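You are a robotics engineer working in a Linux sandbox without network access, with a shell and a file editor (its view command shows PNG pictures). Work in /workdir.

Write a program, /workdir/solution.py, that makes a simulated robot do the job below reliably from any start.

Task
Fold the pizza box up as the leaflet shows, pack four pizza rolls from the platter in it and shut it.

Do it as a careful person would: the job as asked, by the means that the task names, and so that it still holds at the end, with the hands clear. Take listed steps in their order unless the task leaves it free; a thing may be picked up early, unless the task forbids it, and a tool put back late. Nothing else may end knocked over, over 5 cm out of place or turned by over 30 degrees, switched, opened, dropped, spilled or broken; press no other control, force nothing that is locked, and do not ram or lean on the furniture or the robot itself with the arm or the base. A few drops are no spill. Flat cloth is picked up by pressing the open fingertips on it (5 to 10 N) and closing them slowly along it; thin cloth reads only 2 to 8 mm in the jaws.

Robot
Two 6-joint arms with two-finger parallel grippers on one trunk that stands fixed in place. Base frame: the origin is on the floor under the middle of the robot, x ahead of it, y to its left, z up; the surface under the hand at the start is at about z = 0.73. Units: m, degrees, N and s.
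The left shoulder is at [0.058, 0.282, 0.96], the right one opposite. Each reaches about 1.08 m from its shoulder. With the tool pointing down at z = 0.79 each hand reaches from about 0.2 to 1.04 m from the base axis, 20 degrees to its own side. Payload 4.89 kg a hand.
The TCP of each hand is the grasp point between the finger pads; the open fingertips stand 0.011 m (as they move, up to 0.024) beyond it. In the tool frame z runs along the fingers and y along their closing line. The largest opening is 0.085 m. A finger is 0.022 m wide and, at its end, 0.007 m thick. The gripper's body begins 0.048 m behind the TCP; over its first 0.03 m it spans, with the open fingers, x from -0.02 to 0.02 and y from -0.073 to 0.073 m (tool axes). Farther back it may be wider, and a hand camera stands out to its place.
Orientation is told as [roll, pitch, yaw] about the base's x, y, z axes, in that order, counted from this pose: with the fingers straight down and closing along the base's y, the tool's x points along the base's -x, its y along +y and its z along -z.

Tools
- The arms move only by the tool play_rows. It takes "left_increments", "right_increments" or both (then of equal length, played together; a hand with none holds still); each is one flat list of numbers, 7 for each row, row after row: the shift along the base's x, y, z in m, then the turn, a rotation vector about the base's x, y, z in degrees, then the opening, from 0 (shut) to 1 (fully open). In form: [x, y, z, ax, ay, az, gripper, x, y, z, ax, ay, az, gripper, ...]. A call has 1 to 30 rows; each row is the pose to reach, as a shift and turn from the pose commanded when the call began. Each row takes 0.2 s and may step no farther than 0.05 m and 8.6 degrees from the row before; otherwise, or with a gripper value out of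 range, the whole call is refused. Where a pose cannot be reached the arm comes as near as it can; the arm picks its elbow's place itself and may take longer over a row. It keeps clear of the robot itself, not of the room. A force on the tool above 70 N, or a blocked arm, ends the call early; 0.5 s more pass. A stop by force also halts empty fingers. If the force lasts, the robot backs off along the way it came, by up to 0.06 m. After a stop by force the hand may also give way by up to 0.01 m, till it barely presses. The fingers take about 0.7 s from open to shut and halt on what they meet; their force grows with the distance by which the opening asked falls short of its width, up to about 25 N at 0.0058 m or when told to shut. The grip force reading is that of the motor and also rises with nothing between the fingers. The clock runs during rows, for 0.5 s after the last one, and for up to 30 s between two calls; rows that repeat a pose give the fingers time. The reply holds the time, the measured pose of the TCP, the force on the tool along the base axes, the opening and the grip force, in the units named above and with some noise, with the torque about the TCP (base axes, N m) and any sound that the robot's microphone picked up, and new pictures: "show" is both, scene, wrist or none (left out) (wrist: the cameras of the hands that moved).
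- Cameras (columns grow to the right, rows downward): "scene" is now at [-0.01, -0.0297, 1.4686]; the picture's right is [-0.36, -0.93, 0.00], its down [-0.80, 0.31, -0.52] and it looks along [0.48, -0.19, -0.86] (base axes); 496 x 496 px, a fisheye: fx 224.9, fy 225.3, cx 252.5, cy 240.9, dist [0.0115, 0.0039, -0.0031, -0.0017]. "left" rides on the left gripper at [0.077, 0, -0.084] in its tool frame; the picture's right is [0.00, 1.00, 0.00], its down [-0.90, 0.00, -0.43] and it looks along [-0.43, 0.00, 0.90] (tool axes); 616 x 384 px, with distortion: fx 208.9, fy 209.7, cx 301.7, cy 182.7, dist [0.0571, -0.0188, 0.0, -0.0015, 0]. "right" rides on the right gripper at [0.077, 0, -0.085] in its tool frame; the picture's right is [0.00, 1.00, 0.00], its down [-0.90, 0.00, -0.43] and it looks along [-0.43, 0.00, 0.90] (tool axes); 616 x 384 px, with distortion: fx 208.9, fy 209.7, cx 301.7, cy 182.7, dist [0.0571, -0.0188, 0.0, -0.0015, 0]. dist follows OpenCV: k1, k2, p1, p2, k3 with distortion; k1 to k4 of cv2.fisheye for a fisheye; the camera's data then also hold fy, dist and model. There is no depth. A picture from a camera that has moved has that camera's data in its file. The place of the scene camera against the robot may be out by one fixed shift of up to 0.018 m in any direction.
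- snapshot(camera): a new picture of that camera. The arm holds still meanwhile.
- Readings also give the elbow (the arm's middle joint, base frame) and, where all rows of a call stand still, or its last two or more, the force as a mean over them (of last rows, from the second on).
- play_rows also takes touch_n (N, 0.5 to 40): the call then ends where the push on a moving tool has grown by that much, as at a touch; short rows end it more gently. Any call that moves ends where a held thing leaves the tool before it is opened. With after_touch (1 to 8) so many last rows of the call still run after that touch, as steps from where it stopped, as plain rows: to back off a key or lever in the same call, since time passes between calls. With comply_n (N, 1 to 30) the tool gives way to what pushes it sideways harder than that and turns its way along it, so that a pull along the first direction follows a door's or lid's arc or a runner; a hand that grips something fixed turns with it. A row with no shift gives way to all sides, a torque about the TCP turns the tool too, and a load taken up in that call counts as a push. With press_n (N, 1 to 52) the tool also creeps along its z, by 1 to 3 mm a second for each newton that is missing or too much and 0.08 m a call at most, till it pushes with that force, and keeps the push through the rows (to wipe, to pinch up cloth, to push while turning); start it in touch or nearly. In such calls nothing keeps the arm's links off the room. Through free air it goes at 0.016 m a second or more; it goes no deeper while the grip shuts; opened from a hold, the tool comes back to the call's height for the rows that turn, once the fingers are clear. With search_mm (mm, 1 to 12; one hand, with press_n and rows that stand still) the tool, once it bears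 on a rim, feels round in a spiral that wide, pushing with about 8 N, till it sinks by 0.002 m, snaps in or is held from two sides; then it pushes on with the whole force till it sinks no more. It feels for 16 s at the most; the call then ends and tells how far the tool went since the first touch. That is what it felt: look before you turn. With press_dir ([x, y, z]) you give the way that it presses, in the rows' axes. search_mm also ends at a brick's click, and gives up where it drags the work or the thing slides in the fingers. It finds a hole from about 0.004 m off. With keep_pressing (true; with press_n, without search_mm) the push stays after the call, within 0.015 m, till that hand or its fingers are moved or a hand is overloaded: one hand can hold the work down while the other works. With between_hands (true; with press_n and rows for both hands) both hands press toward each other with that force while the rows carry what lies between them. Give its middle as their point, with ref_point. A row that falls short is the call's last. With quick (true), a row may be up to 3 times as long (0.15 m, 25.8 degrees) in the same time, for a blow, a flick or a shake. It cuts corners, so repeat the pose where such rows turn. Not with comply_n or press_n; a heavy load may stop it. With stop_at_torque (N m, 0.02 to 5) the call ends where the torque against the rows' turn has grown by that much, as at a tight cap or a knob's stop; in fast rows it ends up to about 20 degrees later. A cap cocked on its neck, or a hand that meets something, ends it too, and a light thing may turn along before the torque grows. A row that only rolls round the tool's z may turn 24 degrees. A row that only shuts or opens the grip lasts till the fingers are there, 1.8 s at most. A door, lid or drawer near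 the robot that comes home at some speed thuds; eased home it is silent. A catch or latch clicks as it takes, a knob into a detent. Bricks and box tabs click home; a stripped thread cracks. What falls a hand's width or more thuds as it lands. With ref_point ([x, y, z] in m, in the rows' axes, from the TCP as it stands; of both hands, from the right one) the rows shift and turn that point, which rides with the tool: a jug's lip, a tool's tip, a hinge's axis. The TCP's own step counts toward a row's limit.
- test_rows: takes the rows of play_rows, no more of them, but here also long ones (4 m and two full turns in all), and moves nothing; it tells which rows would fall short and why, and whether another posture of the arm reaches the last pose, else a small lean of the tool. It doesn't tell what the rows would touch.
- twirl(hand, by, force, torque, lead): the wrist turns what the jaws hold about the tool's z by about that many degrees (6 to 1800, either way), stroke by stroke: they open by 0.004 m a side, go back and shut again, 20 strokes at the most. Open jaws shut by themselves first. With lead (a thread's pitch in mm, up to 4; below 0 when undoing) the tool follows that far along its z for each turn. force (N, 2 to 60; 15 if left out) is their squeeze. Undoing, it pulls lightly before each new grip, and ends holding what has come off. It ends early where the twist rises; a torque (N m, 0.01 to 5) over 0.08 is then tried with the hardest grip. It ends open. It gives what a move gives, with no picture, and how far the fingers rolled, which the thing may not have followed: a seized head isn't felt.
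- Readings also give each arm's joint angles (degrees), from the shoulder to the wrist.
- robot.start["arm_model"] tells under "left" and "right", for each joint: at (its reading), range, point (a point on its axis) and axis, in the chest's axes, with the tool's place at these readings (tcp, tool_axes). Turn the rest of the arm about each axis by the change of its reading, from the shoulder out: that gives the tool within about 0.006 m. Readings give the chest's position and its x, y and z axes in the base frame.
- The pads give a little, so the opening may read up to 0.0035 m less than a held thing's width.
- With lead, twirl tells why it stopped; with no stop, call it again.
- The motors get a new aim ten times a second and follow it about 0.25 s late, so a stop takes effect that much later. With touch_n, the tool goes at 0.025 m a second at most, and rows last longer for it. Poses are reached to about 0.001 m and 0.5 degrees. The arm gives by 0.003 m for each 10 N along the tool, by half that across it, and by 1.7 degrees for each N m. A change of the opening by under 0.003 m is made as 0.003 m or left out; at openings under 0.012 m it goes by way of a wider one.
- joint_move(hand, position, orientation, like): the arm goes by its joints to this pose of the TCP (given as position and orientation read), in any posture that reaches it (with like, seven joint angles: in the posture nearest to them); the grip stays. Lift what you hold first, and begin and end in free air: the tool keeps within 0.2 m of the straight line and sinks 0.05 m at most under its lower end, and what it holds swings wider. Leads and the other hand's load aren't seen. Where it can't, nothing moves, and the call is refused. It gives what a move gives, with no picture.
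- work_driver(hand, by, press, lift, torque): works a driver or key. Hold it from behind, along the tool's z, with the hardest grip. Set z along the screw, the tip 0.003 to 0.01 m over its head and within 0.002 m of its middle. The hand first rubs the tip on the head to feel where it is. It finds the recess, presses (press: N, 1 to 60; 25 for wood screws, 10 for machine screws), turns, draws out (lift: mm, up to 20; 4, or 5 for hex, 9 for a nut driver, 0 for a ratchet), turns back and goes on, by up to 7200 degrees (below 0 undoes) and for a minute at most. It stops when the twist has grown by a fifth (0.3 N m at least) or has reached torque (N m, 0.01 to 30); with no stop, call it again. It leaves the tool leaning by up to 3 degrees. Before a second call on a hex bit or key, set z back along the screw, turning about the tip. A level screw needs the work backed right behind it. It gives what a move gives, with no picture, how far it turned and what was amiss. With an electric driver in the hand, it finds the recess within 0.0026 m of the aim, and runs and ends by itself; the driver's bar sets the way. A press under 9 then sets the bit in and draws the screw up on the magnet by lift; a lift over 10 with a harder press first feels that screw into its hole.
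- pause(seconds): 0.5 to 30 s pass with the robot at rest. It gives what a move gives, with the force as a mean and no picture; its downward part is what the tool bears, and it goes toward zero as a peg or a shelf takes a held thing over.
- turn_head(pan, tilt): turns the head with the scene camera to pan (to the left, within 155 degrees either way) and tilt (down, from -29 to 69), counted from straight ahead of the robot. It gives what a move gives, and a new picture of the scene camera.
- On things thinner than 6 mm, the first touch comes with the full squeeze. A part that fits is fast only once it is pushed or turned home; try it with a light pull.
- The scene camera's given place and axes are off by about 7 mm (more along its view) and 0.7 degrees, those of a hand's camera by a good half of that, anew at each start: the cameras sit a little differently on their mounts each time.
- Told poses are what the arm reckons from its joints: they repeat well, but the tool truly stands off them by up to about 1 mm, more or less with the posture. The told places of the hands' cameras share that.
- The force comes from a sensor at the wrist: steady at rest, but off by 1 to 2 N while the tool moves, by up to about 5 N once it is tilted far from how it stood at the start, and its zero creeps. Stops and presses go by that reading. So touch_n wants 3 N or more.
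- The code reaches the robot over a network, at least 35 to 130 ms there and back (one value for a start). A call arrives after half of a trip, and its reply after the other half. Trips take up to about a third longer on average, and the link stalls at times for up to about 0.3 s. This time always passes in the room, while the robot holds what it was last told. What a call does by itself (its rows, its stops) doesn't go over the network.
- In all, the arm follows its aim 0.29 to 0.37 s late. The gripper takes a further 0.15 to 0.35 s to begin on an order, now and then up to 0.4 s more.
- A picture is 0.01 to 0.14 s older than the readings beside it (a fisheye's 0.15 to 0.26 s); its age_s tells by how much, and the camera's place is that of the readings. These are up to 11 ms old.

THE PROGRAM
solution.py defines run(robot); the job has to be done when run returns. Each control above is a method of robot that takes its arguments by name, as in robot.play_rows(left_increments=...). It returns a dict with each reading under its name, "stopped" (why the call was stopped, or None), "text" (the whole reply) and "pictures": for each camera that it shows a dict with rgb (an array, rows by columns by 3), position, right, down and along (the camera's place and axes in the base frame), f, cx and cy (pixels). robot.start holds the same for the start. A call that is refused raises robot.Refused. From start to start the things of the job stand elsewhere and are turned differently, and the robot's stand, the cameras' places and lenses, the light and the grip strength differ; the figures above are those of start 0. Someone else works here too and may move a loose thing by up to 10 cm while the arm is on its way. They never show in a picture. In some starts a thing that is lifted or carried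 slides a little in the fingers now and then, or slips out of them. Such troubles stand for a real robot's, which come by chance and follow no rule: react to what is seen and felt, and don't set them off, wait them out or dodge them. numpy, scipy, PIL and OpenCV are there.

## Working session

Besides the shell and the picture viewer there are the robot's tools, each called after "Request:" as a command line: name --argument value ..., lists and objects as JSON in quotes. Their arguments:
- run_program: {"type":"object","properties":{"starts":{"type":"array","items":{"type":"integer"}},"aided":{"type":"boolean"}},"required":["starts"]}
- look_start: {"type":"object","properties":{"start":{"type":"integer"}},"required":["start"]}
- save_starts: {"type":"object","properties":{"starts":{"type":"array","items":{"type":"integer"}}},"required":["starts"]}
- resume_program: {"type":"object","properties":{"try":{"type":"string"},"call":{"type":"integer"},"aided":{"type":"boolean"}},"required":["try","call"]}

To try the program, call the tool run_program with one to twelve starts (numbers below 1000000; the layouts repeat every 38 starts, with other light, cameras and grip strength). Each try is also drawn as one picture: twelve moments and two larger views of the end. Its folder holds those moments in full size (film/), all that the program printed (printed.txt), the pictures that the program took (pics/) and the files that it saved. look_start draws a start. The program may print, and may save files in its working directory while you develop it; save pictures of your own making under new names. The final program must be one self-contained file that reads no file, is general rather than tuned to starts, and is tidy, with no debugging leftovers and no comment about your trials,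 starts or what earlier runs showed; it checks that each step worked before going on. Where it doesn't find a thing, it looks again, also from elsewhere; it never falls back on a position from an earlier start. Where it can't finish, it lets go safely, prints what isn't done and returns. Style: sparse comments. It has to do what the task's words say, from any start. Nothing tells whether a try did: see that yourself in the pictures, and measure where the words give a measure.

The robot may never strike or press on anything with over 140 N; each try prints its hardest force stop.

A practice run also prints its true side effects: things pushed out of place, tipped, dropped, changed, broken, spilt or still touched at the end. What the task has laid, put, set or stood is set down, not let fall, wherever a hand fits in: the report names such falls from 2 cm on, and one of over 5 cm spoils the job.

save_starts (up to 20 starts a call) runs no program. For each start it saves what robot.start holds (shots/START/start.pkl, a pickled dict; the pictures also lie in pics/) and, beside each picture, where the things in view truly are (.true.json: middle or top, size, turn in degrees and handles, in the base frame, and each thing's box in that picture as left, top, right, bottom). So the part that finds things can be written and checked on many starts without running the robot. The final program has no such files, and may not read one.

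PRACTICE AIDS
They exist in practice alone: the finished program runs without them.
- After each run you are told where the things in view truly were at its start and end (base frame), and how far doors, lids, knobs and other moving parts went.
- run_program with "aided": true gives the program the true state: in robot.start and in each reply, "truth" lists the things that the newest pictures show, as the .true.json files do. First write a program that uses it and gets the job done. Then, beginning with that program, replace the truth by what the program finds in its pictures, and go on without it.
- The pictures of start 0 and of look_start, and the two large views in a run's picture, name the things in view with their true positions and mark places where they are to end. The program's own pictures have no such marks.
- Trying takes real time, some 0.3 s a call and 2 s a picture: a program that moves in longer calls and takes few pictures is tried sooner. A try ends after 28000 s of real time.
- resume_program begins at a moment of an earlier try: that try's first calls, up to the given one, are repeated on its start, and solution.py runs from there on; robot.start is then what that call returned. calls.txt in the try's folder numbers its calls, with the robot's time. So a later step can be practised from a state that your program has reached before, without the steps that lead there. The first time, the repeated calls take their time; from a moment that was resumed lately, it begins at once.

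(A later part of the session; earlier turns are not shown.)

```bash
cd /workdir && ls && wc -l src/*.py
```

```text
__pycache__
build.sh
cam.py
dev.py
dry.py
dryall.sh
ed.py
ev.py
ev2.py
exp1.py
exp2.py
exp3.py
lib0.py
mv.sh
pics
rep.sh
rolltest.py
runs
sheet.py
shots
solution.py
src
src_049
start0
t1.py
t2.py
t3.py
t4.py
t5.py
t6.py
tmp
  206 src/a_model.py
  280 src/b_vision.py
  216 src/c_plan.py
  113 src/d_hands.py
  205 src/e_bench.py
  150 src/f_setup.py
  197 src/g_fold.py
  173 src/h_pack.py
  101 src/i_shut.py
   49 src/y_run.py
  154 src/z_dev.py
 1844 total
```

```bash
cd /workdir && cat src/a_model.py src/c_plan.py
```

```text
"""Fold a flat pizza box as its leaflet shows, pack four pizza rolls into it and shut it.

The box frame lies on the table under the middle of the base, with y toward the lid. The left hand
works on the front half of the box and the right hand on the back half; one holds while the other folds.
"""
import contextlib
import itertools
import re

import cv2
import numpy as np
from scipy.spatial.transform import Rotation

LEFT, RIGHT = 'left', 'right'
TABLE = 0.73
CARD = 0.003
HALF_X, HALF_Y = 0.0865, 0.0915
WALL = 0.051
EAR_Y = 0.088
LID_X, LID_LENGTH = 0.082, 0.173
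LID_END = HALF_Y + WALL + LID_LENGTH
WING, FLAP = 0.043, 0.0425
FRONT_END = 0.1995
ROLL_RADIUS, ROLL_FOOT, ROLL_HEIGHT = 0.027, 0.004, 0.022
SHADE, LIT = 1, 2
X, Y, Z = np.eye(3)


class Setback(Exception):
    """A step did not work out, but may be tried again."""


def sin(degrees):
    return np.sin(np.radians(degrees))


def cos(degrees):
    return np.cos(np.radians(degrees))


def wrap(degrees):
    return (degrees + 180) % 360 - 180


def unit(v):
    return v / (np.linalg.norm(v, axis=-1, keepdims=True) + 1e-12)


def turn(axis, degrees):
    return Rotation.from_rotvec(np.multiply.outer(np.radians(degrees), axis)).as_matrix()


def grid(*axes):
    return np.stack(np.meshgrid(*axes, indexing='ij'), -1).reshape(-1, len(axes))


def span(reach, step):
    count = int(round(reach / step))
    return np.arange(-count, count + 1) * step


def place(pose, points):
    """Box-frame points in the base frame, for one pose (x, y, yaw) or an array of them."""
    pose, points = np.asarray(pose, float), np.asarray(points, float)
    x, y, yaw = (pose[..., i].reshape(pose.shape[:-1] + (1,) * (points.ndim - 1)) for i in range(3))
    c, s = cos(yaw), sin(yaw)
    u, v, w = points[..., 0], points[..., 1], points[..., 2]
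    return np.stack(np.broadcast_arrays(x + c * u - s * v, y + s * u + c * v, TABLE + w), -1)


# ---------------------------------------------------------------- the box

class Panel:
    """A convex piece of card, given where it lies in the flat blank."""

    def __init__(self, parent, hinge, outward, outline):
        self.parent = parent
        self.pivot = np.array([*np.multiply(outward, hinge), CARD / 2])
        self.axis = np.cross([*outward, 0.0], Z)
        outline = np.array(outline, np.float32)
        corners = outline[cv2.convexHull(outline, returnPoints=False)[:, 0]].astype(float)
        self.corners = np.c_[corners, np.zeros(len(corners))]
        sides = np.roll(self.corners, -1, 0) - self.corners
        normals = np.cross(unit(sides), Z)
        self.normals = np.vstack([normals, Z, -Z])
        self.offsets = np.r_[(normals * self.corners).sum(1), CARD, 0.0]
        self.beyond = self.corners + sides / 2 + normals * 0.001 + Z * CARD / 2
        self.white = np.ones(len(self.normals), bool)
        counts = (np.linalg.norm(sides, axis=1) / 0.006).astype(int)
        side = np.repeat(np.arange(len(sides)), counts)
        along = np.concatenate([(np.arange(n) + 1.0) / (n + 1) for n in counts])
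        self.rim = self.corners[side] + sides[side] * along[:, None]
        self.rim_normals = normals[side]
        face = self.corners.mean(0) + grid(span(0.1, 0.008), span(0.1, 0.008), [CARD / 2])
        self.face = face[self.holds(face)]

    def holds(self, points):
        return (points @ self.normals.T <= self.offsets).all(1)


def lay_out_blank():
    def band(near, far, near_half, far_half=None):
        return [(s * half, y) for s in (-1, 1) for half, y in ((near_half, near), (far_half or near_half, far))]

    def mirrored(points, sx, sy=1):
        return [(sx * x, sy * y) for x, y in points]

    panels = {
        'base': Panel(None, -HALF_Y, (0, -1), band(-HALF_Y, HALF_Y, HALF_X)),
        'front': Panel('base', HALF_Y, (0, -1), band(-HALF_Y, -0.1427, HALF_X, 0.088)),
        'top': Panel('front', 0.1427, (0, -1), band(-0.1427, -0.1495, 0.084)),
        'inner': Panel('top', 0.1495, (0, -1), band(-0.1495, -FRONT_END, 0.084, 0.081)),
        'back': Panel(None, HALF_Y, (0, 1), band(HALF_Y, HALF_Y + WALL, 0.086)),
        'lid': Panel('back', HALF_Y + WALL, (0, 1), band(HALF_Y + WALL, LID_END, LID_X)),
        'flap': Panel('lid', LID_END, (0, 1), band(LID_END, LID_END + FLAP, 0.077, 0.066)),
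    }
    side = [(HALF_X, -EAR_Y), (HALF_X + WALL, -EAR_Y), (HALF_X + WALL, EAR_Y), (HALF_X, EAR_Y)]
    wing = [(LID_X, 0.147), (0.093, 0.152), (0.106, 0.163), (0.116, 0.177), (0.125, 0.196), (0.125, 0.292),
            (LID_X, 0.309)]
    tab = [(0.03, -FRONT_END), (0.063, -FRONT_END), (0.062, -0.2025), (0.031, -0.2025)]
    for sx in (-1, 1):
        panels['side', sx] = Panel('base', HALF_X, (sx, 0), mirrored(side, sx))
        panels['wing', sx] = Panel('lid', LID_X, (sx, 0), mirrored(wing, sx))
        panels['tab', sx] = Panel('inner', FRONT_END, (0, -1), mirrored(tab, sx))
        for sy, end in ((-1, 0.149), (1, 0.1468)):
            ear = [(0.09, EAR_Y), (0.1357, EAR_Y), (0.1357, end - 0.017), (0.126, end), (0.09, end)]
            panels['ear', sx, sy] = Panel(('side', sx), EAR_Y, (0, sy), mirrored(ear, sx, sy))
    for panel in panels.values():
        panel.white[:-2] = np.any([other.holds(panel.beyond) for other in panels.values()], 0)
    return panels


PANELS = lay_out_blank()
SIDES = [('side', sx) for sx in (-1, 1)]
WINGS = [('wing', sx) for sx in (-1, 1)]
EARS = [('ear', sx, sy) for sx in (-1, 1) for sy in (-1, 1)]
LATCHED = {'front': 90.0, 'top': 80.0, 'inner': 99.0, ('side', -1): 89.8, ('side', 1): 89.8,
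           ('ear', -1, -1): 90.0, ('ear', 1, -1): 90.0}


def carried_by(name):
    """The panel and all that hangs on it."""
    return [name] + [n for child, panel in PANELS.items() if panel.parent == name for n in carried_by(child)]


class Box:
    """Pose (x, y, yaw) and the fold angle of each panel; base and back wall count from the table."""

    def __init__(self, pose, angles=None):
        self.pose = np.array(pose, float)
        self.angles = dict(angles or dict.fromkeys(PANELS, 0.0))

    def changed(self, angles):
        return Box(self.pose, {**self.angles, **angles})

    def latched(self):
        return all(self.angles[name] == angle for name, angle in LATCHED.items())

    def springy(self):
        """The panels that have been bent and that nothing holds."""
        held = LATCHED if self.latched() else ()
        return [name for name, angle in self.angles.items() if angle and name not in held]

    def frames(self):
        """Rotation and shift that take each panel from the flat blank to the base frame."""
        frames, flat = {}, (turn(Z, self.pose[2]), np.array([*self.pose[:2], TABLE]))
        for name, panel in PANELS.items():
            rotation, shift = frames.get(panel.parent, flat)
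            folded = rotation @ turn(panel.axis, self.angles[name])
            frames[name] = folded, shift + (rotation - folded) @ panel.pivot
        return frames

    def point(self, name, point):
        """Box-frame place of a point of the flat blank that rides on a panel."""
        rotation, shift = Box((0, 0, 0), self.angles).frames()[name]
        return np.asarray(point, float) @ rotation.T + shift - Z * TABLE

    def corners(self):
        frames = Box((0, 0, 0), self.angles).frames()
        return np.vstack([PANELS[name].corners @ turned.T + shift for name, (turned, shift) in frames.items()]) - Z * TABLE

    def distance(self, pose):
        """How far the box would have to move to come to another pose."""
        ends = [(0, -0.2, 0), (0, 0.25, 0)]
        return np.linalg.norm(place(pose, ends) - place(self.pose, ends), axis=1).max()


def in_box_frame(box, points):
    return (points - box.pose[:2]) @ turn(Z, box.pose[2])[:2, :2]


def cast(frames, origin, rays):
    """Distance to the card along each ray, and how it looks there: a white face is LIT or in the SHADE."""
    depth, light = np.full(len(rays), np.inf), np.zeros(len(rays), int)
    for name, (rotation, shift) in frames.items():
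        panel = PANELS[name]
        normals = panel.normals @ rotation.T
        slope = normals @ rays.T + 1e-12
        reach = (panel.offsets + normals @ (shift - origin))[:, None] / slope
        entries = np.where(slope < 0, reach, -np.inf)
        entry = entries.max(0)
        hit = (entry > 0) & (entry < depth) & (entry < np.where(slope > 0, reach, np.inf).min(0))
        looks = panel.white * np.where(normals[:, 2] > 0.45, LIT, SHADE)
        depth[hit], light[hit] = entry[hit], looks[entries[:, hit].argmax(0)]
    return depth, light


# ---------------------------------------------------------------- tool poses and reach

class Pose:
    """Place and axes of a TCP in the base frame, with the opening of the jaws."""

    def __init__(self, position, axes, gap):
        self.position, self.axes, self.gap = np.asarray(position, float), axes, gap

    def shifted(self, by):
        return Pose(self.position + by, self.axes, self.gap)

    def opened(self, gap):
        return Pose(self.position, self.axes, gap)

    def tip(self):
        return self.position + self.axes[:, 2] * finger_length(self.gap)


def finger_length(gap):
    """How far the fingertips stand beyond the TCP; they swing forward as the jaws shut."""
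    return np.sqrt(0.0567 ** 2 - (gap / 2 - 0.0055) ** 2) - 0.0325


def tool(camera, toward=(0, 0), lean=0.0):
    """Axes of a tool that points down, its camera on the side given by an angle, its top leaning toward (x, y)."""
    return turn(np.cross(Z, [*toward, 0.0]), lean) @ turn(Z, camera) @ np.diag([1.0, -1.0, -1.0])


class Arm:
    """Kinematics of an elbow-up arm, enough to tell how comfortably it reaches a pose."""

    def __init__(self, start, hand):
        model = start['arm_model'][hand]
        points, axes = np.array(model['point']), np.array(model['axis'])
        self.base = points[0] + start['chest position']
        self.offset = (points[0] - points[5]) @ axes[1]
        self.wrist = np.linalg.norm(points[6] - points[5]) / np.sqrt(2)
        self.hand = (model['tcp'] - points[5]) @ np.array(model['tool_axes'])[2]
        self.length = sum(np.linalg.norm(np.cross(points[j] - points[i], axes[1])) for i, j in ((1, 3), (3, 4)))

    def posture(self, position, axes):
        """Distance from shoulder to wrist, and the roll of the last joint."""
        along = axes[..., 2]
        centre = position - self.hand * along - self.base
        radius = np.maximum(np.hypot(centre[..., 0], centre[..., 1]), abs(self.offset))
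        heading = np.arctan2(centre[..., 1], centre[..., 0]) + np.arcsin(self.offset / radius)
        ahead = np.stack([np.cos(heading), np.sin(heading), 0 * heading], -1)
        link = unit(np.cross(along, np.cross(Z, ahead)))
        wrist = centre - self.wrist * link
        roll = np.degrees(np.arctan2((link * axes[..., 1]).sum(-1), -(link * axes[..., 0]).sum(-1)))
        return np.hypot((wrist * ahead).sum(-1), wrist[..., 2]), roll

    def margin(self, position, axes):
        """How far (m) the arm is from its full stretch, from the trunk and from the stop of its wrist."""
        stretch, roll = self.posture(position, axes)
        radius = np.linalg.norm((position - self.hand * axes[..., 2] - self.base)[..., :2], axis=-1)
        limits = self.length - 0.004 - stretch, radius - 0.295, position[..., 0] - 0.26, (170 - np.abs(roll)) / 300
        return np.min(np.broadcast_arrays(*limits), 0)


# ---------------------------------------------------------------- where to work

def patches(mask, least):
    """The convex hulls of the sizeable patches of a mask."""
    mask = cv2.morphologyEx(mask.astype(np.uint8), cv2.MORPH_OPEN, np.ones((3, 3), np.uint8))
    contours = cv2.findContours(mask, cv2.RETR_EXTERNAL, cv2.CHAIN_APPROX_SIMPLE)[0]
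    return [cv2.convexHull(c) for c in contours if cv2.contourArea(c) >= least]


def best_rectangle(gains):
    """Corners of the rectangle round the middle of a map that gathers the most gain."""
    size = len(gains)
    middle, best = size // 2, (-np.inf, None)
    for angle in np.arange(0, 90, 1.0):
        warp = cv2.getRotationMatrix2D((middle, middle), angle, 1)
        turned = cv2.warpAffine(gains, warp, (size, size), borderValue=-1)
        limits = [(middle - 20, middle + 20)] * 2
        for axis in (0, 1, 0, 1):
            sums = np.cumsum(np.take(turned, range(*limits[1 - axis]), 1 - axis).sum(1 - axis))
            limits[axis] = sums[:middle].argmin(), middle + sums[middle:].argmax()
        gain = turned[slice(*limits[0]), slice(*limits[1])].sum()
        if gain > best[0]:
            corners = np.array([(limits[1][i], limits[0][j], 1) for i, j in ((0, 0), (0, 1), (1, 1), (1, 0))])
            best = gain, corners @ cv2.invertAffineTransform(warp).T
    return np.int32(np.rint(best[1]))


class Ground:
    """Maps of the distance to the table's edge, to the platter and to the leaflet."""

    CELL, SIZE = 0.005, 300

    def __init__(self, views, box):
        self.corner = box.pose[:2] - self.CELL * self.SIZE / 2
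        cells = grid(np.arange(self.SIZE), np.arange(self.SIZE)).reshape(self.SIZE, self.SIZE, 2)[..., ::-1]
        points = np.dstack([self.corner + cells * self.CELL, np.full(cells.shape[:2], TABLE)])
        wood, blue, pale, card, light = np.zeros((5, self.SIZE, self.SIZE), bool)
        for view in views:
            pixels, origin = view.project(points), view.camera()[0]
            rgb = view.sample(pixels, view.rgb)
            wood |= is_wood(rgb, view.level)
            light |= rgb.max(2) > 0.5 * view.level
            if view.name != 'scene':
                hit = np.isfinite(cast(box.frames(), origin, unit(points - origin).reshape(-1, 3))[0])
                hit = cv2.dilate(hit.reshape(wood.shape).astype(np.uint8), np.ones((5, 5), np.uint8)) > 0
                blue |= is_blue(rgb, view.level)
                pale |= (view.sample(pixels) > 0.55) & ~hit
                card |= hit
        gains = np.select([wood, card, light | blue], [1.0, 0.5, -0.1], -1.0)
        gains *= np.exp(-((points[..., :2] - place(box.pose, [0, 0.07, 0])[:2]) ** 2).sum(2) / 0.4 ** 2)
        table = self.filled([best_rectangle(gains.astype(np.float32))])
        inland = cv2.erode(table, np.ones((5, 5), np.uint8)) > 0
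        platter = self.filled(sorted(patches(blue & inland, 100), key=cv2.contourArea)[-1:])
        leaflet = self.filled(patches(pale & ~wood & inland & (platter == 0), 100))
        self.table = self.distance(table) - self.distance(1 - table)
        self.platter = self.distance(1 - platter) - self.distance(platter)
        self.leaflet = self.distance(1 - leaflet) - self.distance(leaflet)

    def filled(self, hulls):
        mask = np.zeros((self.SIZE, self.SIZE), np.uint8)
        for hull in hulls:
            cv2.fillConvexPoly(mask, hull, 1)
        return mask

    def distance(self, mask):
        return np.minimum(cv2.distanceTransform(mask, cv2.DIST_L2, 5) * self.CELL, 1.0)

    def at(self, field, points):
        cells = np.clip(np.rint((points[..., :2] - self.corner) / self.CELL), 0, self.SIZE - 1).astype(int)
        return field[cells[..., 1], cells[..., 0]]

    def bare(self, points):
        return self.at(np.minimum(self.table, np.minimum(self.platter, self.leaflet)), points) > 0.015


class Stage:
    """What a part of the job needs, in the box frame: tool poses, and places that need table or free room."""

    def __init__(self, poses, borne, fingers, wrists, then=None):
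        self.poses, self.then = poses, then
        self.borne, self.fingers, self.wrists = (np.c_[points, np.zeros(len(points))]
                                                 for points in (borne, fingers, wrists))

    def awkwardness(self, poses, ground, arms):
        """How badly each pose of the box lacks reach, table under it or room around it (m squared)."""
        def lack(field, points, wanted):
            return shortfall(ground.at(field, place(poses, points)), wanted)

        yaws = turn(Z, poses[:, 2])
        margins = np.stack([arms[hand].margin(place(poses, np.array(tip) - 0.02 * axes[:, 2]), yaws @ axes)
                            for hand, tip, axes in self.poses], -1)
        askew = np.abs(wrap(poses[:, 2] - easy_yaw(poses)))[:, None]
        return (8 * shortfall(margins, 0.015) + 0.1 * shortfall(margins, 0.05) + 2e-5 * shortfall(YAW_PLAY + 2, askew)
                + lack(ground.table, self.borne, 0.015) + 0.01 * lack(ground.table, self.fingers, 0.0)
                + 2 * lack(ground.platter, self.fingers, 0.02) + 2 * lack(ground.leaflet, self.fingers, 0.04)
                + lack(ground.leaflet, self.wrists, 0.0) + 0.02 * lack(ground.leaflet, self.wrists, 0.04))


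def shortfall(values, wanted):
    return (np.maximum(0, wanted - values) ** 2).sum(-1)


def easy_yaw(poses):
    """The turn of the box at which the two arms keep best clear of each other."""
    return 160 + 110 * poses[:, 1]


def both_sides(*points):
    return [(sx * x, y) for x, y in points for sx in (-1, 1)]


CAMERA_SIDE = {LEFT: -90, RIGHT: 90}
YAW_PLAY, WORTH_A_SLIDE = 12, 0.022 ** 2
SHUTTING = Stage(
    poses=[(LEFT, (0.1, -0.04, 0.1), tool(-90, (1, 0), 37)), (RIGHT, (-0.1, -0.04, 0.1), tool(90, (-1, 0), 37)),
           (LEFT, (-0.04, 0.04, 0.1), tool(-90)), (LEFT, (0, -0.12, 0.02), tool(-90, (0, -1), 25)),
           (RIGHT, (0, 0.3, 0.08), tool(0, (0, 1), 35))],
    borne=both_sides((0.1, -0.1), (0.1, 0.1)),
    fingers=both_sides((0.11, -0.11), (0.11, 0), (0.11, 0.11), (0.11, 0.25), (0, -0.14)),
    wrists=[(-0.26, -0.06), (-0.26, 0.045)])
CREASING = Stage(
    poses=[(RIGHT, (0.12, 0.245, 0.02), tool(90, (1, 0), 33)), (RIGHT, (-0.12, 0.245, 0.02), tool(90, (-1, 0), 33)),
           (RIGHT, (0, 0.355, 0.02), tool(0, (0, 1), 33)), (LEFT, (0, 0.18, 0.09), tool(-90, (0, -1), 20))],
    borne=both_sides((0.1, -0.09), (0.1, 0.1), (0.08, 0.25), (0, 0.3)),
    fingers=both_sides((0.09, -0.095), (0, -0.095), (0.09, 0.05), (0.15, 0.2), (0.15, 0.29), (0.07, 0.37)),
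    wrists=[(-0.26, 0.14), (-0.26, 0.25)], then=SHUTTING)
FOLDING = Stage(
    poses=[(LEFT, (0, -0.185, 0), tool(0, (0, -1), 25)), (LEFT, (0, -0.075, 0.06), tool(0, (0, -1), 40)),
           (LEFT, (-0.156, -0.13, 0.065), tool(-90, (1, 0), 9)), (LEFT, (0.137, -0.14, 0.02), tool(-90, (-1, 0), 6)),
           (RIGHT, (-0.13, 0.045, 0.02), tool(90, (-1, 0), 33)), (RIGHT, (0.13, 0.045, 0.02), tool(90, (1, 0), 33)),
           (RIGHT, (0.137, 0.14, 0.02), tool(90, (-1, 0), 6))],
    borne=both_sides((0.1, -0.1), (0.1, 0.1), (0, -0.19), (0, 0.2)),
    fingers=both_sides((0, -0.235), (0.085, -0.2), (0.137, -0.15), (0.15, -0.05), (0.17, 0.045), (0.137, 0.15),
                       (0.125, 0.29), (0.07, 0.36)),
    wrists=[(-0.26, -0.06), (-0.26, 0.045), (-0.26, 0.14), (-0.2, -0.2), (0, -0.3)], then=CREASING)


def choose_workplace(box, stage, ground, arms):
    """The best pose to which the box can be slid straight; None if it is about as well placed as it is."""
    present = stage.awkwardness(box.pose[None], ground, arms)[0]
    if present < WORTH_A_SLIDE:
        return None
    poses = grid(np.arange(0.4, 0.75, 0.01), box.pose[1] + span(0.32, 0.01), span(YAW_PLAY, 3))
    poses[:, 2] = box.pose[2] + wrap(poses[:, 2] + easy_yaw(poses) - box.pose[2])
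    costs = stage.awkwardness(poses, ground, arms)
    ranks, later = costs + 2e-4 * np.linalg.norm((poses - box.pose) * [1, 1, 0.004], axis=1), stage.then
    while later:
        ranks += 0.2 * np.minimum(later.awkwardness(poses, ground, arms), 3 * WORTH_A_SLIDE)
        later = later.then
    obstacles, corners = np.minimum(ground.platter, ground.leaflet), box.corners()
    room = np.minimum(ground.at(obstacles, place(box.pose, corners)) - 0.004, 0.012)
    for best in np.argsort(ranks):
        if (ground.at(obstacles, place(np.linspace(box.pose, poses[best], 12), corners)) >= room).all():
            worth = present - costs[best] > WORTH_A_SLIDE and box.distance(poses[best]) > 0.012
            return poses[best] if worth else None
```

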